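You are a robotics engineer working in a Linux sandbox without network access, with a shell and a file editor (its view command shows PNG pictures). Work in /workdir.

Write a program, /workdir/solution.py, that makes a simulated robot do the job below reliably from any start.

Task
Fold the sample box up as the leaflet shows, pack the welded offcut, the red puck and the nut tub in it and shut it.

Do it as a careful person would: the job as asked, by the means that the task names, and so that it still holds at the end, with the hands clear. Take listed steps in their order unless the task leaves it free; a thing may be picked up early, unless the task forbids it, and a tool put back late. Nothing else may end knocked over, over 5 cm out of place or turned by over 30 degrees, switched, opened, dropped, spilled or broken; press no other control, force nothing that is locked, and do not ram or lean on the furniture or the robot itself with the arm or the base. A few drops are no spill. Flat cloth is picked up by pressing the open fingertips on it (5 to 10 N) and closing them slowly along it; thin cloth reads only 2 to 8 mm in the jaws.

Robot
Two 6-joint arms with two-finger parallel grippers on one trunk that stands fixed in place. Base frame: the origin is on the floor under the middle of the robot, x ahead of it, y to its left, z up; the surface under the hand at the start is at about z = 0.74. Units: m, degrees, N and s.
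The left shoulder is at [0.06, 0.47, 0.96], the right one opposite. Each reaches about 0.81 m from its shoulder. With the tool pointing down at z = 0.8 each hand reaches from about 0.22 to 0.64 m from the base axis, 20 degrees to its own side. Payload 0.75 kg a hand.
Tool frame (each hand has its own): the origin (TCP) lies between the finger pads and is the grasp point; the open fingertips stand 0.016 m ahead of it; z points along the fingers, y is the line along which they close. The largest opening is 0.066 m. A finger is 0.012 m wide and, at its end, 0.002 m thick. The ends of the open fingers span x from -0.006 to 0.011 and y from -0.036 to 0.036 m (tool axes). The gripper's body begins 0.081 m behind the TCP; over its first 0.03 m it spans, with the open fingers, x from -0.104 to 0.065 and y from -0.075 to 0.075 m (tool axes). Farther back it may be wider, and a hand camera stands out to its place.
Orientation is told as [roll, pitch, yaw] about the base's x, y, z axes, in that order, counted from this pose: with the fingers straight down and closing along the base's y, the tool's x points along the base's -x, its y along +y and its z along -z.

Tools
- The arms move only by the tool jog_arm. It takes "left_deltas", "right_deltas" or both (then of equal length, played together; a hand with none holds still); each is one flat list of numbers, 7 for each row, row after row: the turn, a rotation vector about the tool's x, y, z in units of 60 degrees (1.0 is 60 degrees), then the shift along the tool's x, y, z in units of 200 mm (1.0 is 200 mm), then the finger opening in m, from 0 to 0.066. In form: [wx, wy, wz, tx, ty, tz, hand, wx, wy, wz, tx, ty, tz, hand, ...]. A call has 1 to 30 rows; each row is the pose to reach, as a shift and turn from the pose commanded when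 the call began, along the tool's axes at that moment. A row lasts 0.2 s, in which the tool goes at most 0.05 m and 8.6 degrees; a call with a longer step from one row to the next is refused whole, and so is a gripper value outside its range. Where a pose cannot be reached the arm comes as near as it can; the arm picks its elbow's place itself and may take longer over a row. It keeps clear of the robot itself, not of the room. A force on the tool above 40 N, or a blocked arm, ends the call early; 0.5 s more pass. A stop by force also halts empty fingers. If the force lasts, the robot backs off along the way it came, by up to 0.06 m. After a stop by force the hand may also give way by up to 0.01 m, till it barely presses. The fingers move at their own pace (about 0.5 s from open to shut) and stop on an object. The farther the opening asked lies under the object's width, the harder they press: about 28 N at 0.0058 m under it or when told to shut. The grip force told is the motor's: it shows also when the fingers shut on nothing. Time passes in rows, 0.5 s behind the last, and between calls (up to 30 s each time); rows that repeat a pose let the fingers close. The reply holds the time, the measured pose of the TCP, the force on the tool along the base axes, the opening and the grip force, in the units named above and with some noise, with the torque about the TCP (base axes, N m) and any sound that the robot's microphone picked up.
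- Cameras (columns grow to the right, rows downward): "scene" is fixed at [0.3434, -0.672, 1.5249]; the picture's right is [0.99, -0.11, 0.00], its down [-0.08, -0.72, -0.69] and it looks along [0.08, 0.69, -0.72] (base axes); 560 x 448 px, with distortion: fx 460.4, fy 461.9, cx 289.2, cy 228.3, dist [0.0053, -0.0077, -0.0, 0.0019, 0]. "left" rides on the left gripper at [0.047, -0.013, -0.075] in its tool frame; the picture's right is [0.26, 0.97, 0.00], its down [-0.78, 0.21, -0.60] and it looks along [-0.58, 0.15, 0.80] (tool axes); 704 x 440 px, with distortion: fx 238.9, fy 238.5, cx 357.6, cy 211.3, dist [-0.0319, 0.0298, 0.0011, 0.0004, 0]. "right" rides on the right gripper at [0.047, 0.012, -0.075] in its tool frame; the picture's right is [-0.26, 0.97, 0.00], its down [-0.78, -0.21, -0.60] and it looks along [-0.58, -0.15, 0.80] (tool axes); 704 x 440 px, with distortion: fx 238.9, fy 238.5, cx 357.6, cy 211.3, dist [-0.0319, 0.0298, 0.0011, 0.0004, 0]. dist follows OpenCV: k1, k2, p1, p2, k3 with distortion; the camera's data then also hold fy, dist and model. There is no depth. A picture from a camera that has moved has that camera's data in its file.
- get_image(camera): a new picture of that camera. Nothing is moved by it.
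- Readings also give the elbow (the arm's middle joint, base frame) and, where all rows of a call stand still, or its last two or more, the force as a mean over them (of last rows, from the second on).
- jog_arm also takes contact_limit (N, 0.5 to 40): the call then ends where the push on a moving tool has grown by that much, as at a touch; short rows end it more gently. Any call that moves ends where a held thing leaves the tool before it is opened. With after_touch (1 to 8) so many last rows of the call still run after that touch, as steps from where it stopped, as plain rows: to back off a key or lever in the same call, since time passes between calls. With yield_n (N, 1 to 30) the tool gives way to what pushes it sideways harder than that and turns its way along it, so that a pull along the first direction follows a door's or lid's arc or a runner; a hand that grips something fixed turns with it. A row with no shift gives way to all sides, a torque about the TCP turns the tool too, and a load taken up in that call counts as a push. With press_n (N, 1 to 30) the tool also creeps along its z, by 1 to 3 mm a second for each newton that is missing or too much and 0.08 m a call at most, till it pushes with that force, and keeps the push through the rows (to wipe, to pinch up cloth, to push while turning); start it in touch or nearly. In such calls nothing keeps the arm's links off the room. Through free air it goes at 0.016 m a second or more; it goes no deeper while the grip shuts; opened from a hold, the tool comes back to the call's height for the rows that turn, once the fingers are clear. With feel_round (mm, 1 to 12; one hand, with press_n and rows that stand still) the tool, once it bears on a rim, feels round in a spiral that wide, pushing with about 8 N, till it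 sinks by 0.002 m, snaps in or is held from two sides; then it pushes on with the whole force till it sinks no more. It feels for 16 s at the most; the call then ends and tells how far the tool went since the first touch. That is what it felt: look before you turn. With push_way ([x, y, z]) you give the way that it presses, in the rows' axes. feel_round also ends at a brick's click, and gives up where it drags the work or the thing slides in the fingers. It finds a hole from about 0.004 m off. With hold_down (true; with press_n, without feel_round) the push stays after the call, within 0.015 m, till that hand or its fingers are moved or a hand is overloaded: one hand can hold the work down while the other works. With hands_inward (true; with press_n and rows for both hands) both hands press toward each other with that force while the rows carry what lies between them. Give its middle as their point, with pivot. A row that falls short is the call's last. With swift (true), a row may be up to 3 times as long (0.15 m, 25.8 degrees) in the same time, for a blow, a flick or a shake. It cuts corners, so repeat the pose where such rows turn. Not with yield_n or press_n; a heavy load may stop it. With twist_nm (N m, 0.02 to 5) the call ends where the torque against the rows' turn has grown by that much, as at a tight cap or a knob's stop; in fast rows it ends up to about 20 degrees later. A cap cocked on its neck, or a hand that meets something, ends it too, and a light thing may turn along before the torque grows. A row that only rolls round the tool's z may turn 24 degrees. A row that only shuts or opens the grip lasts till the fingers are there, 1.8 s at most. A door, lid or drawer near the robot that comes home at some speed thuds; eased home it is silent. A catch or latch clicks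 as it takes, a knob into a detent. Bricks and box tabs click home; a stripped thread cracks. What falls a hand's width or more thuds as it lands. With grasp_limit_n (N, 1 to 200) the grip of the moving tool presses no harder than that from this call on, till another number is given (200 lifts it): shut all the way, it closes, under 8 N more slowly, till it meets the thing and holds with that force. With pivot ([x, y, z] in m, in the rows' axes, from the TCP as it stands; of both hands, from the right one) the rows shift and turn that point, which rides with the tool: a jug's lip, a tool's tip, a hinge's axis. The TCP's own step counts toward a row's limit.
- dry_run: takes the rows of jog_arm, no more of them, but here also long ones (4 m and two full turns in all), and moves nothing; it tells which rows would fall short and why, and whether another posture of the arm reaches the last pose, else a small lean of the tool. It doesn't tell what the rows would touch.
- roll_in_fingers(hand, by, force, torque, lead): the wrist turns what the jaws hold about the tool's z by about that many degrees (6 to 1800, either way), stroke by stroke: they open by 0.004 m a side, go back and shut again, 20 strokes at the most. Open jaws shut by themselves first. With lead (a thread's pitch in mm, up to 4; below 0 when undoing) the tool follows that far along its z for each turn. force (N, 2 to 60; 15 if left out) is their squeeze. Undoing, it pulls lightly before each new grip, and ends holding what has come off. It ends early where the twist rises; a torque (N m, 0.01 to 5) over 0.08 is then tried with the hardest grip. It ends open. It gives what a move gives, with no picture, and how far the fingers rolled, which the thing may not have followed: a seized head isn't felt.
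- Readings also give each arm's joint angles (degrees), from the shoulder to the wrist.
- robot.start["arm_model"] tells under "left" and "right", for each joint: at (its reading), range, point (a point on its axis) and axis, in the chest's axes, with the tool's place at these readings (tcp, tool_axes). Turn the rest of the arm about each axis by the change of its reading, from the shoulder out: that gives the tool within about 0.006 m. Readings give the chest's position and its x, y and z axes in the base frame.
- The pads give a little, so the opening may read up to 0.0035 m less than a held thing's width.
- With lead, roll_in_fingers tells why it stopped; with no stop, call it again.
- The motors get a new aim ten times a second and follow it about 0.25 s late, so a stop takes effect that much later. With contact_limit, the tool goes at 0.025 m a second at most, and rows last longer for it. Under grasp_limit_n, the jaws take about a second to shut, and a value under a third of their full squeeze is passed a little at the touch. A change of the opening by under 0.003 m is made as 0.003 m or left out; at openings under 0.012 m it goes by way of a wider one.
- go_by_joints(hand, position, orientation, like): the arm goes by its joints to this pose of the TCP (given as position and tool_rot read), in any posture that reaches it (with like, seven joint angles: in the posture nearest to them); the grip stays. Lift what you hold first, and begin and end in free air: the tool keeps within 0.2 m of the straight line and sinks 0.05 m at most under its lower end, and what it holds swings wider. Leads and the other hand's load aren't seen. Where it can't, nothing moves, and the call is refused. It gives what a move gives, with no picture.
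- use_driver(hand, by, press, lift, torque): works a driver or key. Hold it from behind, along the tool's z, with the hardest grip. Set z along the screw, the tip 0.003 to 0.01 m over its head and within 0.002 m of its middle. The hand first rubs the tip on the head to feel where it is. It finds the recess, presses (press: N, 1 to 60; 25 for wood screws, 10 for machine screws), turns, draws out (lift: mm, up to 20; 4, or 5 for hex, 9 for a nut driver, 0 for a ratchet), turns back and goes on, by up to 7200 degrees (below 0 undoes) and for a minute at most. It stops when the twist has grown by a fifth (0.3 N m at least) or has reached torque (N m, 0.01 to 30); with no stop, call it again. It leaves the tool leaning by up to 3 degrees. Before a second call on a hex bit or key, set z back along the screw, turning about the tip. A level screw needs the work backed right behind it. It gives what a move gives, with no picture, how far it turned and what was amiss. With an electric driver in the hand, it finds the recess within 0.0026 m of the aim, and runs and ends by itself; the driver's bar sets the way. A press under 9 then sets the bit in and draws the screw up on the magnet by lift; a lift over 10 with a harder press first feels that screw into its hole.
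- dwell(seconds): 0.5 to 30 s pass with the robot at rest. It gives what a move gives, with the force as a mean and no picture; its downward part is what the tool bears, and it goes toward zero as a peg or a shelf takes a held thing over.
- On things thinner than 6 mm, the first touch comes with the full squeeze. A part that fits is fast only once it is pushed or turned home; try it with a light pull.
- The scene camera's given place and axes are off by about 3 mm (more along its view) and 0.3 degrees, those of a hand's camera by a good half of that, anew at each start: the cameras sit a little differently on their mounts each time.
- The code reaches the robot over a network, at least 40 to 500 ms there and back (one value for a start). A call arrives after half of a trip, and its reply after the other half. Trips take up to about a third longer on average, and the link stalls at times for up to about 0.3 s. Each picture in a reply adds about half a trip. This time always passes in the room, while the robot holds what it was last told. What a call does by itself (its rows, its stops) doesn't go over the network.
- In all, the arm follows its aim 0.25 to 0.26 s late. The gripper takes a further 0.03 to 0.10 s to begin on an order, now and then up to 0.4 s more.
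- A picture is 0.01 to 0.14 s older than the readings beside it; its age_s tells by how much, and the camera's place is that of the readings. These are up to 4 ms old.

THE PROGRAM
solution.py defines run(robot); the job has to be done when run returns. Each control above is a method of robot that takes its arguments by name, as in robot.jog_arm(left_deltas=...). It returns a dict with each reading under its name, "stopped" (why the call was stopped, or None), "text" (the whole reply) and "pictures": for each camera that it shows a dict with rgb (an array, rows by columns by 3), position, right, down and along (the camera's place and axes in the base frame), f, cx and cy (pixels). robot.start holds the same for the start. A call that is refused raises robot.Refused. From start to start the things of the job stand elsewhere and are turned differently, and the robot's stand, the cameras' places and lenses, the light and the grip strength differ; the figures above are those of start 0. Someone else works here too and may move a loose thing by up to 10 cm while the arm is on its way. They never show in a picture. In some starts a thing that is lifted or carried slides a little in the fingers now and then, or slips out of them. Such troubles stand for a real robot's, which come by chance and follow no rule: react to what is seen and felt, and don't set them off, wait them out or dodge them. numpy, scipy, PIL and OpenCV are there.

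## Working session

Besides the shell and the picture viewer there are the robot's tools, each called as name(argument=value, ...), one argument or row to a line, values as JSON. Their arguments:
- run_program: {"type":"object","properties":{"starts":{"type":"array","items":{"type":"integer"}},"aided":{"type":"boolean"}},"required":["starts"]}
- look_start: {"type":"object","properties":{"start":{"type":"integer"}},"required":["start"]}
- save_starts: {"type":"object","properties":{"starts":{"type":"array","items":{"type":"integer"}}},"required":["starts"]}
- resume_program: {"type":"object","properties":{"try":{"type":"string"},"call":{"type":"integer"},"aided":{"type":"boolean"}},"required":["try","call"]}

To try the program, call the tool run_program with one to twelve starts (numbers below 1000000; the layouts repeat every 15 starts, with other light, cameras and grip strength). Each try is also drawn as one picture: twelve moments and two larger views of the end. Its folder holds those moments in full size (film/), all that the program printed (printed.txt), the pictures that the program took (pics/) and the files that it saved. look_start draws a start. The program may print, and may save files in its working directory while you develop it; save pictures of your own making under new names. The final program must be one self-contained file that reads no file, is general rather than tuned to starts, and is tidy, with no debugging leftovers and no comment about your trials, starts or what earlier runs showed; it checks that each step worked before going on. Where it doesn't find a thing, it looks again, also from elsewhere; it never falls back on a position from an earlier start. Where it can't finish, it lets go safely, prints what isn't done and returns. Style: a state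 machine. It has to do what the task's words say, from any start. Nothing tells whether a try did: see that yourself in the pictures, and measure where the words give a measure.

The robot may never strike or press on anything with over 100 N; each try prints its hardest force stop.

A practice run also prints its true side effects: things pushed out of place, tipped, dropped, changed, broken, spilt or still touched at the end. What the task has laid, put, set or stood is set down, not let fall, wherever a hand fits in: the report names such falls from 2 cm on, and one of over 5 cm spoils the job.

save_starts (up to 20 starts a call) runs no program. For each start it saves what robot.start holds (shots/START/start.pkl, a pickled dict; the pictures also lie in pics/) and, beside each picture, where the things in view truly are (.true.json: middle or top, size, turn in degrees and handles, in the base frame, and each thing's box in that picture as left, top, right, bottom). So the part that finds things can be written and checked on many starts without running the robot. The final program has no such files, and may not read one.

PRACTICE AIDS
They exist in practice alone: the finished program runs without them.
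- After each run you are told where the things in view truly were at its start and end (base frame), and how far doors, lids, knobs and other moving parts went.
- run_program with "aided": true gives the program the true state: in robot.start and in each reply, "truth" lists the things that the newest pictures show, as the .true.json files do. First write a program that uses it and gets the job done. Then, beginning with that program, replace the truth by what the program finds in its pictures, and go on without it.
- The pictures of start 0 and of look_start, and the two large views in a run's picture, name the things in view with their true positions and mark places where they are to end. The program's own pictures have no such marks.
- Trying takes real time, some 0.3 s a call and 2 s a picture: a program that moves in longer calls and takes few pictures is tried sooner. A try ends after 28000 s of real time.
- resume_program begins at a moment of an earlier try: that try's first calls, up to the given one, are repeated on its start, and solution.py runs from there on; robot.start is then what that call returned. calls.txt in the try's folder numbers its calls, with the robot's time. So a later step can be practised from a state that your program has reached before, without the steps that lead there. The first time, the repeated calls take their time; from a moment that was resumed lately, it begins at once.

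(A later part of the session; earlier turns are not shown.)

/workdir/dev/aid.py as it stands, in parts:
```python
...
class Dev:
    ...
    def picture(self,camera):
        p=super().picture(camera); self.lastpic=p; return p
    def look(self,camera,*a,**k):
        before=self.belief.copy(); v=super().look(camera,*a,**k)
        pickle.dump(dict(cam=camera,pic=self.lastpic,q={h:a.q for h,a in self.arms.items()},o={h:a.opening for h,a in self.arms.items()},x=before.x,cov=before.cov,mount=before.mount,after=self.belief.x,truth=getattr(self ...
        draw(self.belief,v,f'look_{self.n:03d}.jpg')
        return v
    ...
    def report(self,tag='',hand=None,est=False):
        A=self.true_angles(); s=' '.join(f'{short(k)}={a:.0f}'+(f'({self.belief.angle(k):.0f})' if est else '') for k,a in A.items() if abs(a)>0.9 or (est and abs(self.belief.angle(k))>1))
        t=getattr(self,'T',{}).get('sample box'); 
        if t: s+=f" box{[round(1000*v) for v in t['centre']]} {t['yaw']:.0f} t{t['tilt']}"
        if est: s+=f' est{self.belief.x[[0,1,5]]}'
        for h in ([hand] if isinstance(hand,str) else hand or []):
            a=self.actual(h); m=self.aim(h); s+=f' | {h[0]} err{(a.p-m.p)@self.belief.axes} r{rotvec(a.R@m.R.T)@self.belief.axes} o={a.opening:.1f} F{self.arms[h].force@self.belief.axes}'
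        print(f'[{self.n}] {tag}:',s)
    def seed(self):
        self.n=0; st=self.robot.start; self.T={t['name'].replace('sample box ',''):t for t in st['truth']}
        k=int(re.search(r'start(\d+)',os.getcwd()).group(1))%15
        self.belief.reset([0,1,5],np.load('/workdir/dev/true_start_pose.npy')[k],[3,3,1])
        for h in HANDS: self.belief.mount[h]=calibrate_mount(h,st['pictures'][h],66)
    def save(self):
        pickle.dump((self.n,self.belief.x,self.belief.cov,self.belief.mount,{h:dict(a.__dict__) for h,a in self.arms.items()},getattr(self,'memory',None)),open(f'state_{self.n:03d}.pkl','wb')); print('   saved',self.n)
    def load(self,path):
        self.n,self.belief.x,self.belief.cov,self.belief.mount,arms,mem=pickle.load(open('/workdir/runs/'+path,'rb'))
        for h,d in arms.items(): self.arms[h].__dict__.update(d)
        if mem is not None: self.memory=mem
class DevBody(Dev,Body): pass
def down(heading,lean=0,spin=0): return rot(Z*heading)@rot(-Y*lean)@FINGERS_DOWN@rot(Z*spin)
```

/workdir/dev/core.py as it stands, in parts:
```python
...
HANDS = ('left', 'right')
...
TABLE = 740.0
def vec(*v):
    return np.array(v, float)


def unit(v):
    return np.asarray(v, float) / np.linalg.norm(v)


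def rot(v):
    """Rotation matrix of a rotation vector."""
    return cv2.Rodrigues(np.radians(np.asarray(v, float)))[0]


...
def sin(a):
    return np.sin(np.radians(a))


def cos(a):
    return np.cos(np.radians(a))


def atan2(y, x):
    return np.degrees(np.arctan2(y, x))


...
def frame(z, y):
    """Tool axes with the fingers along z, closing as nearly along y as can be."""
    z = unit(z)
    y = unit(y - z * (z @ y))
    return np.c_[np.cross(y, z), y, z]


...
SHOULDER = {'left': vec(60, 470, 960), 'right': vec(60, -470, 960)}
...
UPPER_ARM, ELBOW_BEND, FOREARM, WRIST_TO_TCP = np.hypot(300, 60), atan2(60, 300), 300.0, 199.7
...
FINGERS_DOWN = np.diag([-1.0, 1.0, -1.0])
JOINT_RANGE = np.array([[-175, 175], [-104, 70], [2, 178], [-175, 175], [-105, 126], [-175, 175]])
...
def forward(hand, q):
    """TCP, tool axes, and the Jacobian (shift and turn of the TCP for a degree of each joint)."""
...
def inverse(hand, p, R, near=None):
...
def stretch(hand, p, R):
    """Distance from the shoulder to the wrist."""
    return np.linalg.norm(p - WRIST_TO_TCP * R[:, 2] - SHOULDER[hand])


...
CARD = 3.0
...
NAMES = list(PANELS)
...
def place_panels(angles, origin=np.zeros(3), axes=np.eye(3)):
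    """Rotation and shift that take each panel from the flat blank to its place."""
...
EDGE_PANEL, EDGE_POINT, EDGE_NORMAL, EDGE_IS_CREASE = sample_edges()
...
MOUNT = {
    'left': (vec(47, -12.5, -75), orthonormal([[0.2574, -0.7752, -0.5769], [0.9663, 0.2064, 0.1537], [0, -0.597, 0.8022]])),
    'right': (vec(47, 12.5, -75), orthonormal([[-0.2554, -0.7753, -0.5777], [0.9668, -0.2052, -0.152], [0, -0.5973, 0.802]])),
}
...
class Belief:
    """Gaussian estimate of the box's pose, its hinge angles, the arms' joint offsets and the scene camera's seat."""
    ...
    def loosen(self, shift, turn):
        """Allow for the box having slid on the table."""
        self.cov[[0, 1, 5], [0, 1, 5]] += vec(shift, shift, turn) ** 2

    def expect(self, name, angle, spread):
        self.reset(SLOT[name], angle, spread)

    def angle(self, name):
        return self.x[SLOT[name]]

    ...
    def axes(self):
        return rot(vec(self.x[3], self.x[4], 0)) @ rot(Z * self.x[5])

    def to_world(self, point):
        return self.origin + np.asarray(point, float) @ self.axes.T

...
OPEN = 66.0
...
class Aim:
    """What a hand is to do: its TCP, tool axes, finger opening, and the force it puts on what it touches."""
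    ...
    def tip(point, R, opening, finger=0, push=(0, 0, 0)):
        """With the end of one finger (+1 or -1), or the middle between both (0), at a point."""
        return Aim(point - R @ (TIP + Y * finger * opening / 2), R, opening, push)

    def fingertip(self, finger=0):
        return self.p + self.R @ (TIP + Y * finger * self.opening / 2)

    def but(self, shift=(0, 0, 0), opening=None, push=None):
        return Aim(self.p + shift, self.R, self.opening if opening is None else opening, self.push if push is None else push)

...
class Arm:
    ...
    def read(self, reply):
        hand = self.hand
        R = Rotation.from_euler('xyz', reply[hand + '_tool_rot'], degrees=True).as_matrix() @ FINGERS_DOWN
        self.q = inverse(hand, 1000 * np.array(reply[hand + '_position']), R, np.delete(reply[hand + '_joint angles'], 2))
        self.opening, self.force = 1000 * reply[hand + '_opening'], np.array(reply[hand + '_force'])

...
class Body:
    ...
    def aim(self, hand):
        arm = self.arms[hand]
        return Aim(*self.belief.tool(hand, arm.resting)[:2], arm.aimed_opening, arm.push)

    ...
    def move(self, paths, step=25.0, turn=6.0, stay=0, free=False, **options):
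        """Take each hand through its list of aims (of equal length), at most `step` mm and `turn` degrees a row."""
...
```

resume_program(
  try="017_start13",
  call=27,
  aided=true,
)

```text
start 13: the program ran to its end; ended at 273 s after 28 calls; force stops 0; side effects: labbox is still touched; picture: runs/018_start13/film.png
truly, at the start (base frame, m): sample box middle [0.418, -0.005, 0.741], turned -11.0 degrees; welded offcut middle [0.452, -0.307, 0.751], turned 140.0 degrees; sample box inside top [0.418, -0.003, 0.743], turned -11.0 degrees; red puck middle [0.405, -0.23, 0.75], turned -86.0 degrees; nut tub middle [0.454, 0.294, 0.753], turned -41.0 degrees; sample box left back ear middle [0.333, 0.091, 0.741], turned to 0.0 degrees (shut 90.0, open 0.0); sample box left lid wing middle [0.357, 0.163, 0.741], turned to 0.0 degrees (shut 90.0, open 0.0); sample box left side middle [0.317, 0.015, 0.741], turned to 0.0 degrees (shut 90.0, open 0.0); sample box back wall middle [0.433, 0.071, 0.741], turned to -0.0 degrees (shut 90.0, open 0.0); sample box inner wall middle [0.394, -0.124, 0.741], turned to 0.0 degrees (shut 90.0, open 0.0); sample box lid middle [0.447, 0.142, 0.741], turned to -0.0 degrees (shut 90.0, open 0.0); sample box wall top middle [0.398, -0.103, 0.741], turned to -0.0 degrees (shut 90.0, open 0.0); sample box front wall middle [0.402, -0.081, 0.741], turned to -0.0 degrees (shut 90.0, open 0.0); sample box lid flap middle [0.461, 0.209, 0.741], turned to 0.0 degrees (shut 90.0, open 0.0); sample box left front ear middle [0.302, -0.062, 0.741], turned to 0.0 degrees (shut 90.0, open 0.0); sample box right front ear middle [0.503, -0.102, 0.741], turned to -0.0 degrees (shut 90.0, open 0.0)
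truly, at the end (base frame, m): sample box middle [0.419, -0.006, 0.741], turned -13.0 degrees; welded offcut middle [0.452, -0.307, 0.751], turned 140.0 degrees; red puck middle [0.405, -0.23, 0.75], turned -86.0 degrees; nut tub middle [0.454, 0.294, 0.753], turned -41.0 degrees; sample box left side middle [0.332, 0.014, 0.759], turned to 72.2 degrees (shut 90.0, open 0.0); sample box left front ear middle [0.313, -0.062, 0.759], turned to -1.3 degrees (shut 90.0, open 0.0); sample box left back ear middle [0.349, 0.089, 0.759], turned to -1.3 degrees (shut 90.0, open 0.0); sample box front wall middle [0.401, -0.082, 0.742], turned to 0.0 degrees (shut 90.0, open 0.0); sample box back wall middle [0.437, 0.069, 0.742], turned to 0.0 degrees (shut 90.0, open 0.0); sample box wall top middle [0.396, -0.103, 0.742], turned to -0.0 degrees (shut 90.0, open 0.0); sample box inner wall middle [0.391, -0.124, 0.742], turned to -0.0 degrees (shut 90.0, open 0.0); sample box left lid wing middle [0.364, 0.164, 0.742], turned to 0.0 degrees (shut 90.0, open 0.0); sample box lid middle [0.453, 0.14, 0.742], turned to -0.0 degrees (shut 90.0, open 0.0); sample box right side middle [0.519, -0.03, 0.742], turned to 0.0 degrees (shut 90.0, open 0.0); sample box right front ear middle [0.501, -0.106, 0.742], turned to 0.0 degrees (shut 90.0, open 0.0); sample box right back ear middle [0.536, 0.045, 0.742], turned to 0.0 degrees (shut 90.0, open 0.0)
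truly, parts that move: sample box left back ear turns from 90 (shut) to 0 (open) degrees: 0 at the start, -1.4 to 0 on the way, -1.3 at the end; sample box left lid wing turns from 90 (shut) to 0 (open) degrees: 0 at the start, 0 to 0 on the way, 0 at the end; sample box left side turns from 90 (shut) to 0 (open) degrees: 0 at the start, 0 to 127.3 on the way, 72.2 at the end; sample box back wall turns from 90 (shut) to 0 (open) degrees: -0 at the start, -0 to -0 on the way, 0 at the end; sample box inner wall turns from 90 (shut) to 0 (open) degrees: 0 at the start, 0 to 0 on the way, -0 at the end; sample box lid turns from 90 (shut) to 0 (open) degrees: -0 at the start, -0 to -0 on the way, -0 at the end; sample box wall top turns from 90 (shut) to 0 (open) degrees: -0 at the start, -0 to -0 on the way, -0 at the end; sample box front wall turns from 90 (shut) to 0 (open) degrees: -0 at the start, -0 to -0 on the way, 0 at the end
[30] to 95 phi33 w34: S-=92 box[418, -5, 741] -12 t0 | r err[-5.5 -0.2  2.5] r[-0.2 -0.6  0.4] o=33.2 F[-10.1 -16.4  23.1]
[31] held: S-=92 box[418, -4, 741] -12 t0
[32] released: S-=56 box[419, -4, 741] -12 t0 | r err[-3.8  0.7  2.1] r[-0.   0.3  0.4] o=58.8 F[ 2.6  6.2 17.2]
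[34] to 95 phi33 w34: S-=94 box[418, -4, 741] -12 t0 | r err[-5.   0.7  2.3] r[ 0.1 -0.7  0.3] o=31.6 F[ -8.8 -15.   22.4]
[36] held: S-=94 box[420, -3, 741] -13 t0
[37] released: S-=56 box[420, -3, 741] -13 t0 | r err[-3.3  2.5  1.9] r[0.3 0.2 0.5] o=58.7 F[ 3.8  9.4 16.1]
[39] to 130 phi42 w19: S-=123 FE-=-1 BE-=-1 box[420, -3, 741] -13 t0 | r err[-6.4  3.1  2.1] r[-0.4 -0.3 -0.3] o=14.9 F[ -8.  -10.5  21.4]
[39] held: S-=123 FE-=-1 BE-=-1 box[420, -3, 741] -13 t0
[40] released: S-=67 FE-=-1 BE-=-1 box[420, -3, 741] -13 t0 | r err[-5.4  5.3  2. ] r[ 0.9 -0.1  1.3] o=58.4 F[ 4.3 14.  13.5]
[42] to 130 phi42 w19: S-=121 FE-=-1 BE-=-1 box[419, -4, 741] -13 t0 | r err[-6.5  3.8  2.5] r[ 0.1 -0.7  0.3] o=16.4 F[-11.2 -13.5  23.2]
[43] held: S-=122 FE-=-1 BE-=-1 box[419, -4, 741] -13 t0
[44] released: S-=67 FE-=-1 BE-=-1 box[419, -4, 741] -13 t0 | r err[-5.2  5.7  2. ] r[ 1.  -0.7  1.5] o=59.2 F[ 5.  14.8 10.9]
[46] to 130 phi42 w19: S-=123 FE-=-1 BE-=-1 box[418, -6, 741] -13 t0 | r err[-5.7  3.9  2.5] r[ 0.1 -0.8  0.2] o=16.6 F[-10.  -13.8  22.4]
[47] held: S-=123 FE-=-1 BE-=-1 box[419, -5, 741] -13 t0
[48] released: S-=68 FE-=-1 BE-=-1 box[419, -5, 741] -13 t0 | r err[-4.7  5.6  1.9] r[ 0.9 -0.8  1.8] o=58.9 F[ 4.5 12.4 11.2]
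[50] to 130 phi42 w19: S-=127 FE-=-1 BE-=-1 box[418, -7, 741] -13 t0 | r err[-5.   3.3  1.9] r[-0.2 -0.7 -0.1] o=14.6 F[-3.4 -2.8 21.1]
[52] held: S-=127 FE-=-1 BE-=-1 box[419, -6, 741] -13 t0
[53] released: S-=72 FE-=-1 BE-=-1 box[419, -6, 741] -13 t0 | r err[-4.1  5.4  1.8] r[ 0.7 -0.5  1.6] o=58.8 F[ 5.  12.4 12.8]
   saved 55
```

```bash
cd /workdir
cat > solution.py <<'E'
import sys; sys.path.insert(0,'/workdir/dev')
from aid import *
def run(robot):
    try: job(robot)
    except Trouble as e: print('TROUBLE',e)
def job(robot):
    b=DevBody(robot); b.load('018_start13/state_055.pkl'); B=b.belief; h='right'; s=-1
    A=B.axes; W=B.to_world
    b.move({h:[b.aim(h).but(push=(0,0,0)),b.aim(h).but(Z*70,push=(0,0,0),opening=66),Aim([380,-80,860],down(60,10),66)]},free=True,stay=1)
    B.loosen(3,1.5); B.expect(('side',-1),72,3); b.look(h); b.report('seen',h,True)
    b.move({'left':[Aim([420,80,860],down(-70,15),66)]},free=True,stay=1,step=40); b.look('left'); b.report('seen','left',True)
    A=B.axes
    RL=frame(A@vec(0,-sin(30),-cos(30)),A@X); print(RL)
    if RL[2,0]>0: RL=RL@rot(Z*180)
    hold=lambda z,p: Aim.tip(W([25,42,3+z+2.5]),RL,66,0,-Z*p)
    b.move({'left':[hold(25,0)]},free=True,stay=1); b.look('left')
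    b.move({'left':[hold(3,0),hold(0,0),hold(0,18)]},step=8,stay=1); b.report('hold','left',True)
    RR=frame(A@vec(0,sin(20),-cos(20)),-A@X)
    def at(th,r,off,push=0):
        return Aim.tip(W([-84+(-r*cos(th)-off*sin(th)),-15,1.5+r*sin(th)-off*cos(th)]),RR,0,0,-Z*push)
    b.move({h:[at(72,24,22).but(Z*50),at(72,24,22)]},free=True,stay=1); b.report('beside',h); b.save()
    for top in (140,160,175):
        path=[at(th,24,3) for th in np.linspace(72,top,10)]
        b.move({h:path},stay=2); b.report(f'to {top}',h)
        if top==175:
            b.move({h:[at(180,24,4,15)]},stay=2); b.report(f'pressed',h); b.picture('left')
        b.move({h:[at(th,24,3) for th in np.linspace(top,72,8)]+[at(72,24,22)]},stay=2); b.report(f'released',h)
    b.picture('left'); b.picture('scene')
    b.save()
E
```

```text
(no output)
```

resume_program(
  try="018_start13",
  call=55,
  aided=true,
)

```text
start 13: the program ran to its end; ended at 309 s after 18 calls; force stops 0; side effects: labbox is still touched; labbox left side is still touched; picture: runs/019_start13/film.png
truly, at the start (base frame, m): sample box middle [0.418, -0.005, 0.741], turned -11.0 degrees; welded offcut middle [0.452, -0.307, 0.751], turned 140.0 degrees; sample box inside top [0.418, -0.003, 0.743], turned -11.0 degrees; red puck middle [0.405, -0.23, 0.75], turned -86.0 degrees; nut tub middle [0.454, 0.294, 0.753], turned -41.0 degrees; sample box left back ear middle [0.333, 0.091, 0.741], turned to 0.0 degrees (shut 90.0, open 0.0); sample box left lid wing middle [0.357, 0.163, 0.741], turned to 0.0 degrees (shut 90.0, open 0.0); sample box left side middle [0.317, 0.015, 0.741], turned to 0.0 degrees (shut 90.0, open 0.0); sample box back wall middle [0.433, 0.071, 0.741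], turned to -0.0 degrees (shut 90.0, open 0.0); sample box inner wall middle [0.394, -0.124, 0.741], turned to 0.0 degrees (shut 90.0, open 0.0); sample box lid middle [0.447, 0.142, 0.741], turned to -0.0 degrees (shut 90.0, open 0.0); sample box wall top middle [0.398, -0.103, 0.741], turned to -0.0 degrees (shut 90.0, open 0.0); sample box front wall middle [0.402, -0.081, 0.741], turned to -0.0 degrees (shut 90.0, open 0.0); sample box lid flap middle [0.461, 0.209, 0.741], turned to 0.0 degrees (shut 90.0, open 0.0); sample box left front ear middle [0.302, -0.062, 0.741], turned to 0.0 degrees (shut 90.0, open 0.0); sample box right front ear middle [0.503, -0.102, 0.741], turned to -0.0 degrees (shut 90.0, open 0.0)
truly, at the end (base frame, m): sample box middle [0.412, -0.018, 0.747], turned -8.0 degrees; welded offcut middle [0.452, -0.307, 0.751], turned 140.0 degrees; sample box inside top [0.413, -0.016, 0.749], turned -8.0 degrees; red puck middle [0.405, -0.23, 0.75], turned -86.0 degrees; nut tub middle [0.454, 0.294, 0.753], turned -41.0 degrees; sample box left side middle [0.328, -0.005, 0.768], turned to 84.4 degrees (shut 90.0, open 0.0); sample box back wall middle [0.424, 0.059, 0.744], turned to 3.3 degrees (shut 90.0, open 0.0); sample box left front ear middle [0.316, -0.082, 0.772], turned to -1.3 degrees (shut 90.0, open 0.0); sample box left back ear middle [0.339, 0.071, 0.763], turned to -0.9 degrees (shut 90.0, open 0.0); sample box right back ear middle [0.525, 0.043, 0.742], turned to 3.1 degrees (shut 90.0, open 0.0); sample box right side middle [0.514, -0.033, 0.745], turned to 1.5 degrees (shut 90.0, open 0.0); sample box lid middle [0.434, 0.131, 0.744], turned to 0.5 degrees (shut 90.0, open 0.0); sample box front wall middle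 [0.401, -0.095, 0.752], turned to -0.0 degrees (shut 90.0, open 0.0); sample box right lid wing middle [0.526, 0.12, 0.742], turned to 1.2 degrees (shut 90.0, open 0.0); sample box wall top middle [0.398, -0.116, 0.753], turned to -0.0 degrees (shut 90.0, open 0.0); sample box inner wall middle [0.395, -0.138, 0.754], turned to -0.0 degrees (shut 90.0, open 0.0)
truly, parts that move: sample box left back ear turns from 90 (shut) to 0 (open) degrees: 0 at the start, -1.4 to 0 on the way, -0.9 at the end; sample box left lid wing turns from 90 (shut) to 0 (open) degrees: 0 at the start, 0 to 0 on the way, 0 at the end; sample box left side turns from 90 (shut) to 0 (open) degrees: 0 at the start, 0 to 127.3 on the way, 84.4 at the end; sample box back wall turns from 90 (shut) to 0 (open) degrees: -0 at the start, -0 to 3.3 on the way, 3.3 at the end; sample box inner wall turns from 90 (shut) to 0 (open) degrees: 0 at the start, 0 to 0 on the way, -0 at the end; sample box lid turns from 90 (shut) to 0 (open) degrees: -0 at the start, -0 to 0.5 on the way, 0.5 at the end; sample box wall top turns from 90 (shut) to 0 (open) degrees: -0 at the start, -0 to -0 on the way, -0 at the end; sample box front wall turns from 90 (shut) to 0 (open) degrees: -0 at the start, -0 to -0 on the way, -0 at the end
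[57] seen: S-=72(71) FE-=-1(0) BE-=-1(-0) box[419, -6, 742] -13 t0 est[417.5  -5.4 -13.6] | r err[0.1 1.  2.8] r[0.2 0.1 0. ] o=63.8 F[ 7.6 15.3 -5. ]
[59] seen: S-=72(72) FE-=-1(0) BE-=-1(-0) box[419, -6, 742] -13 t0 est[418.2  -6.  -13.8] | l err[ 1.6  1.9 -0.6] r[-0.1  0.   0.2] o=66.0 F[-11.5   7.    0.2]
[[ 0.2  1.  -0.1]
 [ 0.8 -0.2 -0.5]
 [-0.5  0.  -0.9]]
[62] hold: S-=72(72) FE-=-1(0) BE-=-1(-0) box[419, -6, 741] -13 t0 est[417.8  -6.6 -13.6] | l err[ 1.1 -0.9  0.3] r[-0.  -0.1 -0.1] o=65.9 F[ 8.4 -5.6 12.7]
[63] beside: S-=35 FE-=-1 BE-=-1 box[419, -6, 741] -13 t0 | r err[ 4.6 -1.  -2. ] r[ 0.2 -0.4 -0.1] o=14.3 F[-0.2 -1.8  5. ]
   saved 63
[64] to 140: S-=104 FE-=-1 BE-=-1 box[419, -6, 741] -13 t0 | r err[-8.6  3.2  7.1] r[ 0.   0.8 -0.2] o=4.7 F[ -8.2 -21.9  15.3]
[65] released: S-=75 FE-=-1 BE-=-1 box[419, -6, 741] -13 t0 | r err[20.1  2.3  8.9] r[ 1.2 -1.1 -0.7] o=5.0 F[10.4 17.5 -5.2]
[66] to 160: BE+=1 S-=95 FE-=-1 BE-=-1 box[419, -6, 741] -13 t0 | r err[-19.    7.5   6.8] r[0.3 0.8 0.9] o=3.0 F[ -8.9 -15.8  15.6]
[67] released: BE+=1 S-=82 FE-=-1 BE-=-1 box[416, -12, 742] -10 t0 | r err[24.2 -2.5  2. ] r[ 0.3 -1.1 -1.2] o=4.1 F[ 12.8  20.3 -10.4]
[68] to 175: BE+=1 S-=99 FE-=-1 BE-=-1 box[416, -11, 741] -10 t0 | r err[-22.2   6.4   5.3] r[-0.2  0.9  1.1] o=4.1 F[-11.  -19.9  15.2]
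[69] pressed: BE+=1 S-=91 FE-=-1 BE-=-1 box[416, -11, 741] -10 t0 | r err[-25.2   4.9   1. ] r[-0.7  1.   2.2] o=2.5 F[-3.9  4.5 11.2]
[71] released: back=3 S+=2 BE+=3 W+=1 S-=84 FE-=-1 box[412, -18, 747] -8 t4 | r err[24.1 -4.7 -2.9] r[-0.1 -0.9 -1.3] o=3.6 F[ 13.7  22.9 -15.1]
   saved 73
```

```bash
cd /workdir; python3 - <<'E'
s=open('solution.py').read()
s=s.replace("    b.move({h:[at(72,24,22).but(Z*50),at(72,24,22)]}","    b.move({h:[at(72,24,28).but(Z*60)]},stay=3,grasp_limit_n=200)\n    b.move({h:[at(72,24,28)]}").replace("[at(72,24,22)]},stay=2)","[at(72,24,26)]},stay=2)")
s=s.replace("""        path=[at(th,24,3) for th in np.linspace(72,top,10)]""","""        path=[at(th,24,3+max(0,(110-th)/5)) for th in np.linspace(72,top,10)]""").replace("[at(th,24,3) for th in np.linspace(top,72,8)]","[at(th,24,3+max(0,(120-th)/4)) for th in np.linspace(top,72,8)]")
open('solution.py','w').write(s)
E
```

```text
(no output)
```

resume_program(
  try="018_start13",
  call=55,
  aided=true,
)

```text
start 13: the program ran to its end; ended at 307 s after 19 calls; force stops 0; side effects: labbox is still touched; picture: runs/020_start13/film.png
truly, at the start (base frame, m): sample box middle [0.418, -0.005, 0.741], turned -11.0 degrees; welded offcut middle [0.452, -0.307, 0.751], turned 140.0 degrees; sample box inside top [0.418, -0.003, 0.743], turned -11.0 degrees; red puck middle [0.405, -0.23, 0.75], turned -86.0 degrees; nut tub middle [0.454, 0.294, 0.753], turned -41.0 degrees; sample box left back ear middle [0.333, 0.091, 0.741], turned to 0.0 degrees (shut 90.0, open 0.0); sample box left lid wing middle [0.357, 0.163, 0.741], turned to 0.0 degrees (shut 90.0, open 0.0); sample box left side middle [0.317, 0.015, 0.741], turned to 0.0 degrees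 (shut 90.0, open 0.0); sample box back wall middle [0.433, 0.071, 0.741], turned to -0.0 degrees (shut 90.0, open 0.0); sample box inner wall middle [0.394, -0.124, 0.741], turned to 0.0 degrees (shut 90.0, open 0.0); sample box lid middle [0.447, 0.142, 0.741], turned to -0.0 degrees (shut 90.0, open 0.0); sample box wall top middle [0.398, -0.103, 0.741], turned to -0.0 degrees (shut 90.0, open 0.0); sample box front wall middle [0.402, -0.081, 0.741], turned to -0.0 degrees (shut 90.0, open 0.0); sample box lid flap middle [0.461, 0.209, 0.741], turned to 0.0 degrees (shut 90.0, open 0.0); sample box left front ear middle [0.302, -0.062, 0.741], turned to 0.0 degrees (shut 90.0, open 0.0); sample box right front ear middle [0.503, -0.102, 0.741], turned to -0.0 degrees (shut 90.0, open 0.0)
truly, at the end (base frame, m): sample box middle [0.419, -0.006, 0.741], turned -13.0 degrees; welded offcut middle [0.452, -0.307, 0.751], turned 140.0 degrees; sample box inside top [0.419, -0.004, 0.743], turned -13.0 degrees; red puck middle [0.405, -0.23, 0.75], turned -86.0 degrees; nut tub middle [0.454, 0.294, 0.753], turned -41.0 degrees; sample box left side middle [0.334, 0.014, 0.76], turned to 78.2 degrees (shut 90.0, open 0.0); sample box back wall middle [0.437, 0.07, 0.742], turned to 0.0 degrees (shut 90.0, open 0.0); sample box left front ear middle [0.316, -0.062, 0.759], turned to -1.2 degrees (shut 90.0, open 0.0); sample box right back ear middle [0.536, 0.046, 0.742], turned to 0.2 degrees (shut 90.0, open 0.0); sample box right side middle [0.519, -0.029, 0.742], turned to 0.0 degrees (shut 90.0, open 0.0); sample box left back ear middle [0.35, 0.089, 0.759], turned to -1.3 degrees (shut 90.0, open 0.0); sample box lid middle [0.453, 0.141, 0.742], turned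 to -0.0 degrees (shut 90.0, open 0.0); sample box right lid wing middle [0.544, 0.122, 0.742], turned to 0.0 degrees (shut 90.0, open 0.0); sample box front wall middle [0.402, -0.081, 0.742], turned to 0.1 degrees (shut 90.0, open 0.0); sample box wall top middle [0.397, -0.103, 0.742], turned to -0.0 degrees (shut 90.0, open 0.0); sample box right front ear middle [0.501, -0.105, 0.742], turned to 0.1 degrees (shut 90.0, open 0.0)
truly, parts that move: sample box left back ear turns from 90 (shut) to 0 (open) degrees: 0 at the start, -3.8 to 0 on the way, -1.3 at the end; sample box left lid wing turns from 90 (shut) to 0 (open) degrees: 0 at the start, 0 to 0 on the way, 0 at the end; sample box left side turns from 90 (shut) to 0 (open) degrees: 0 at the start, 0 to 136.4 on the way, 78.2 at the end; sample box back wall turns from 90 (shut) to 0 (open) degrees: -0 at the start, -0 to -0 on the way, 0 at the end; sample box inner wall turns from 90 (shut) to 0 (open) degrees: 0 at the start, 0 to 0 on the way, -0 at the end; sample box lid turns from 90 (shut) to 0 (open) degrees: -0 at the start, -0 to -0 on the way, -0 at the end; sample box wall top turns from 90 (shut) to 0 (open) degrees: -0 at the start, -0 to -0 on the way, -0 at the end; sample box front wall turns from 90 (shut) to 0 (open) degrees: -0 at the start, -0 to 0.1 on the way, 0.1 at the end
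[57] seen: S-=72(72) FE-=-1(0) BE-=-1(-0) box[419, -6, 742] -13 t0 est[417.4  -5.4 -13.5] | r err[0.6 1.2 3. ] r[ 0.1  0.1 -0. ] o=63.7 F[ 7.9 15.4 -5. ]
[59] seen: S-=72(73) FE-=-1(0) BE-=-1(-0) box[419, -6, 742] -13 t0 est[418.6  -6.5 -13.9] | l err[ 1.1  2.1 -1. ] r[ 0.1 -0.   0.3] o=66.0 F[-10.9   6.7   0.9]
[[ 0.2  1.  -0.1]
 [ 0.8 -0.2 -0.5]
 [-0.5  0.  -0.9]]
[62] hold: S-=72(73) FE-=-1(0) BE-=-1(-0) box[419, -6, 741] -13 t0 est[417.7  -6.7 -13.6] | l err[ 1.2 -0.5  0.3] r[-0.2 -0.1  0.1] o=65.8 F[-1.4 -0.4 12.8]
[64] beside: S-=72 FE-=-1 BE-=-1 box[419, -6, 741] -13 t0 | r err[-2.1 -0.9 -2.1] r[0.1 0.  0.3] o=0.0 F[0.8 3.2 4.1]
   saved 64
[65] to 140: S-=119 FE-=-1 BE-=-1 box[419, -6, 741] -13 t0 | r err[-9.2  4.2  1.5] r[-0.2  0.2  0.6] o=0.0 F[ -7.5 -14.6   5.7]
[66] released: S-=72 FE-=-1 BE-=-1 box[419, -6, 741] -13 t0 | r err[1.6 1.3 3. ] r[ 0.3 -0.1 -0.4] o=0.0 F[1.  3.8 4.2]
[67] to 160: S-=135 FE-=-2 BE-=-2 box[419, -6, 741] -13 t0 | r err[-10.1   6.5   4.6] r[0.1 0.1 0.5] o=0.0 F[ -8.6 -14.    9.5]
[68] released: S-=75 FE-=-1 BE-=-1 box[419, -5, 741] -13 t0 | r err[1.8 0.4 1.5] r[-0.1 -0.4 -0.4] o=0.0 F[2.1 5.9 2.7]
[69] to 175: S-=136 FE-=-4 BE-=-4 box[419, -5, 741] -13 t0 | r err[-14.1   9.2   8.1] r[0.8 0.1 1. ] o=0.0 F[ -8.8 -15.4  14.5]
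[70] pressed: S-=119 FE-=-1 BE-=-1 box[419, -5, 741] -13 t0 | r err[-25.9   3.3  -3.1] r[-1.3  1.2  1.7] o=0.0 F[-5.1  3.  10.3]
[72] released: S-=78 FE-=-1 BE-=-1 box[419, -6, 741] -13 t0 | r err[ 1.6 -0.9  0.4] r[-0.2 -0.5 -0.3] o=0.0 F[2.3 5.8 3.1]
   saved 74
```

```bash
cd /workdir
cat >> dev/core.py <<'E'


# ---------------------------------------------------------------- room for the hands

def hand_spheres(hand, aim):
    """The gripper and wrist, without the fingertips, as rows of centre and radius."""
    gap = aim.opening / 2
    rows = [(0, s * (gap + out), z, r) for s in (1, -1) for out, z, r in ((13, -30, 13), (21, -57, 19))]
    rows += [(0, y, -97, 22) for y in (-55, -28, 0, 28, 55)]
    rows += [(-84, 0, -104, 29), (-48, 0, -115, 24), (48, MOUNT[hand][0][1], -86, 19),
             (0, 0, -135, 36), (0, 0, -170, 36), (0, 0, -200, 40)]
    rows = np.array(rows, float)
    return np.c_[aim.p + rows[:, :3] @ aim.R.T, rows[:, 3]]


def gap_between(spheres, others):
    distance = np.linalg.norm(spheres[:, None, :3] - others[None, :, :3], axis=-1)
    return (distance - spheres[:, None, 3] - others[None, :, 3]).min()


def freedom(hand, aim, obstacles=None):
    """The least of the margins, in mm, that an aim leaves to the arm's limits, the table, the robot's plate and obstacles."""
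    q = inverse(hand, aim.p, aim.R)
    spheres = hand_spheres(hand, aim)
    centres, radii = spheres[:, :3], spheres[:, 3]
    to_plate = np.hypot(np.maximum(centres[:, 0] - 177, 0), np.maximum(centres[:, 2] - 830, 0)) - radii
    margins = [588 - stretch(hand, aim.p, aim.R), 2 * (np.minimum(q - JOINT_RANGE[:, 0], JOINT_RANGE[:, 1] - q).min() - 8),
               2 * (q[4] - 8), to_plate.min() - 22, 3 * ((centres[:, 2] - radii).min() - TABLE - 6)]
    if obstacles is not None and len(obstacles):
        margins.append(2 * gap_between(spheres, obstacles))
    return min(margins)


def tool_axes(across, lean=0.0, roll=0.0, flip=1):
    """Fingers that close along the level direction `across`, with the wrist first leaned along
    Z x across by `lean` and then rolled toward `across` by `roll`. Finger `flip` is on the side of `across`."""
    along = np.cross(Z, across)
    return rot(along * roll) @ frame(-Z * cos(lean) - along * sin(lean), flip * across)


def touch(point, R, opening, finger=0, push=(0, 0, 0)):
    """The aim that brings the lowest corner of a fingertip down on a point."""
    corners = np.array([(x, y * s, 0) for x in (-4.8, 4.8) for y in (0, 2.6) for s in ([finger] if finger else [1, -1])]) @ R.T
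    return Aim.tip(point - Z * corners[:, 2].min(), R, opening, finger, push)
E
cat > dev/steps.py <<'E'
from core import *
import itertools

# ---------------------------------------------------------------- skills

PRESS = 19.0      # holds the card down whichever way the joints' friction acts
FOLD_LIMIT = 135.0


def other(hand):
    return 'left' if hand == 'right' else 'right'


def rest_angle(folded_to):
    """Where a crease comes to rest after being folded so far."""
    return max(0.0, 0.66 * folded_to - 13)


def parked(hand):
    side = np.sign(SHOULDER[hand][1])
    return Aim([330, side * 330, 980], rot(Z * -side * 30) @ FINGERS_DOWN, OPEN)


class Straddle:
    """Folding a flap up with one hand: one finger pins the panel that the flap is hinged to, and the
    other takes the flap's edge along by friction while the hand rolls about the pinning fingertip."""

    def __init__(self, hand, hinge, outward, length, lean, flip):
        self.hand, self.hinge, self.outward, self.length, self.lean, self.flip = hand, hinge, outward, length, lean, flip
        self.inset = min(61.5 - length, 25)

    def aim(self, belief, roll, opening, lift=0.0, push=PRESS):
        R = tool_axes(belief.axes @ self.outward, self.lean, -roll, self.flip)
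        pin = belief.to_world(self.hinge - self.outward * self.inset + Z * (CARD + lift))
        return touch(pin, R, opening, -self.flip, -Z * push)

    def edge(self, angle):
        """The flap's lower outer corner, from the pinning fingertip: outward and up."""
        return vec(self.inset + self.length * cos(angle) + 1.5 * sin(angle), self.length * sin(angle) - 1.5 - 1.5 * cos(angle))

    def grip(self, angle, depth):
        """Roll and opening that have the edge so far up the outer finger."""
        edge = self.edge(angle)
        roll = min(atan2(edge[1], edge[0]) - np.degrees(np.arcsin(min(1, depth / np.linalg.norm(edge)))), 45)
        return roll, edge @ [cos(roll), sin(roll)] - 0.1 * (edge @ [-sin(roll), cos(roll)])

    def stroke(self, belief, start, end):
        depth = min(self.edge(start)[1] + CARD, 17)
        grips = [self.grip(angle, depth) for angle in np.linspace(start, end, int((end - start) / 7) + 2)]
        return [self.aim(belief, roll, opening - 4) for roll, opening in grips]

    def outline(self, belief, most):
        return [self.aim(belief, -3, OPEN, 45), self.aim(belief, -3, OPEN), self.aim(belief, most / 2, 50), self.aim(belief, most, 20)]


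class Hands(Body):
    """What the hands can do with the box."""

    def __init__(self, robot):
        super().__init__(robot)
        self.surroundings = np.zeros((0, 4))

    def box_points(self, angles=None):
        placed = place_panels({**self.belief.angles, **(angles or {})}, self.belief.origin, self.belief.axes)
        points = np.array([placed[NAMES[k]][0] @ p + placed[NAMES[k]][1] for k, p in zip(EDGE_PANEL[::3], EDGE_POINT[::3])])
        return np.c_[points, np.full(len(points), CARD / 2)]

    def room(self, hand, aims, obstacles=None):
        obstacles = np.r_[self.surroundings, self.box_points() if obstacles is None else obstacles]
        return min(freedom(hand, aim, obstacles) for aim in aims)

    def travel(self, goals, height=None):
        """Take the hands through free air to the goals: up, across by their joints, and down."""
        height = height or self.box_points()[:, 2].max() + 35
        paths = {}
        for hand, goal in goals.items():
            start = self.aim(hand).but(push=np.zeros(3))
            ends = [within_reach(hand, aim.but(Z * max(0, height - min(aim.fingertip(1)[2], aim.fingertip(-1)[2])))) for aim in (start, goal)]
            a, b = (inverse(hand, aim.p, aim.R) for aim in ends)
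            paths[hand] = [ends[0]]
            for share in np.linspace(0, 1, 7)[1:]:
                R = forward(hand, a + (b - a) * share)[1]
                paths[hand].append(within_reach(hand, Aim(ends[0].p + (ends[1].p - ends[0].p) * share, R, goal.opening)))
            paths[hand].append(goal)
        self.move(paths, step=40, turn=8, stay=1, free=True, grasp_limit_n=200)

    def park(self, *hands):
        goals = {hand: parked(hand) for hand in hands if np.linalg.norm(self.aim(hand).p - parked(hand).p) > 20}
        if goals:
            self.travel(goals)

    def let_up(self, hand, lift=0.0):
        """Take a press off, and the fingers up by `lift`."""
        eased = self.aim(hand).but(push=np.zeros(3))
        self.move({hand: [eased, within_reach(hand, eased.but(Z * lift))]}, step=15, free=lift > 10, stay=1)

    def plan_straddle(self, hinge, outward, length, span, most=45):
        along = np.cross(Z, outward)
        obstacles = self.box_points()
        options = []
        for hand, shift, lean, flip in itertools.product(HANDS, (-span, 0, span), (0, -10, 10, -18, 18, -25, 25), (1, -1)):
            fold = Straddle(hand, hinge + along * shift, outward, length, lean, flip)
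            room = self.room(hand, fold.outline(self.belief, most), obstacles)
            options.append((min(room, 30) - 0.6 * abs(lean) - 0.1 * abs(shift), room, fold))
        _, room, fold = max((o for o in options if o[1] > 0), key=lambda o: o[0], default=(0, 0, None))
        return fold

    def pin(self, fold):
        hand, belief = fold.hand, self.belief
        self.park(other(hand))
        self.travel({hand: fold.aim(belief, -3, OPEN, 45, 0)})
        self.look(hand)
        self.move({hand: [fold.aim(belief, -3, OPEN, 8, 0)]}, step=15, stay=1, free=True)
        self.look(hand)
        self.move({hand: [fold.aim(belief, -3, OPEN, 0, 0), fold.aim(belief, -3, OPEN)]}, step=4, stay=1)
        belief.loosen(1, 0.5)
        self.look(hand)

    def stroke(self, fold, start, end, finish=False):
        hand, belief = fold.hand, self.belief
        path = fold.stroke(belief, start, end)
        self.move({hand: path[:1]}, turn=4, step=5, stay=3, grasp_limit_n=12)
        self.report('gripped', hand)
        if finish:
            path += [fold.aim(belief, 45, 3).but(belief.axes @ fold.outward * fold.inset * 0.5)]
        self.move({hand: path}, turn=4, step=5, stay=2)
        self.report('stroke', hand)
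        roll = fold.grip(end, 0)[0]
        back = max(-3, fold.grip(rest_angle(end), 17)[0])
        self.move({hand: [fold.aim(belief, min(roll, 40), OPEN), fold.aim(belief, back, OPEN)]}, turn=4, step=5, stay=1)


def within_reach(hand, aim):
    """The aim, drawn toward the shoulder if it lies too far from it."""
    excess = stretch(hand, aim.p, aim.R) - 592
    return aim.but(unit(SHOULDER[hand] - (aim.p - WRIST_TO_TCP * aim.R[:, 2])) * excess) if excess > 0 else aim
E
cat > solution.py <<'E'
import sys; sys.path.insert(0,'/workdir/dev')
from aid import *
from steps import *
class D(Dev,Hands): pass
def run(robot):
    try: job(robot)
    except Trouble as e: print('TROUBLE',e)
def job(robot):
    b=D(robot); b.seed(); B=b.belief
    b.park('left','right'); b.look('scene')
    near=-1 if B.axes[0,0]>0 else 1
    for s in (near,-near):
        f=b.plan_straddle(vec(84*s,0,0),X*s,37,25); print(f.__dict__)
        b.pin(f); b.report('pinned',f.hand,True); n=('side',s)
        for end in (38,68,135):
            b.stroke(f,B.angle(n),end,end==135); B.loosen(2,1); B.expect(n,rest_angle(end),6); b.look(f.hand); b.report('rest',f.hand,True)
        b.let_up(f.hand,60); b.save()
E
python3 - <<'E'
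import sys; sys.path.insert(0,'/workdir/dev')
from steps import *
import time
TP=np.load('/workdir/dev/true_start_pose.npy')
class H(Hands):
    def __init__(s): s.belief=Belief(); s.surroundings=np.zeros((0,4))
for k in range(15):
    b=H(); b.belief.x[[0,1,5]]=TP[k]; near=-1 if b.belief.axes[0,0]>0 else 1; t=time.time(); o=[]
    for s in (near,-near):
        f=b.plan_straddle(vec(84*s,0,0),X*s,37,25); o.append(f and (f.hand,f.hinge[1],f.lean,f.flip,round(b.room(f.hand,f.outline(b.belief,45)))))
    print(k,TP[k].round(),o,round(time.time()-t,2))
E
```

```text
0 [497.  87. 167.] [None, None] 0.19
1 [441. 147.  34.] [('left', np.float64(25.0), -10, -1, 28), ('left', np.float64(25.0), 0, 1, 28)] 0.2
2 [377.  57. 161.] [('left', np.float64(-25.0), -18, 1, 2), ('right', np.float64(25.0), -25, -1, 16)] 0.21
3 [378. -15. -14.] [('right', np.float64(-25.0), 10, 1, 3), ('right', np.float64(-25.0), -18, -1, 23)] 0.2
4 [493.  40. 152.] [None, None] 0.19
5 [440.  95. -36.] [None, None] 0.19
6 [429. -58.  32.] [('left', np.float64(25.0), -25, -1, 4), ('left', np.float64(25.0), 25, 1, 7)] 0.2
7 [ 460.   15. -164.] [('left', np.float64(-25.0), -25, 1, 3), ('left', np.float64(-25.0), 25, -1, 6)] 0.2
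8 [ 421.  -52. -138.] [('left', np.float64(-25.0), -25, -1, 12), ('left', np.float64(-25.0), 25, 1, 5)] 0.2
9 [ 453.   92. -162.] [('left', np.float64(-25.0), -18, 1, 16), ('left', np.float64(-25.0), 18, 1, 21)] 0.2
10 [ 404.  152. -160.] [('left', np.float64(-25.0), -10, -1, 28), ('left', np.float64(-25.0), 0, 1, 28)] 0.2
11 [ 407.   -3. -168.] [('left', np.float64(-25.0), -25, 1, 11), ('left', np.float64(-25.0), 25, -1, 15)] 0.19
12 [ 412.   74. -138.] [('left', np.float64(-25.0), -10, -1, 27), ('left', np.float64(-25.0), 10, 1, 27)] 0.2
13 [418.  -5. -11.] [('right', np.float64(-25.0), 25, -1, 10), ('right', np.float64(-25.0), -25, 1, 13)] 0.2
14 [405. -40. -19.] [('right', np.float64(-25.0), 18, 1, 18), ('right', np.float64(-25.0), -18, -1, 26)] 0.2
```

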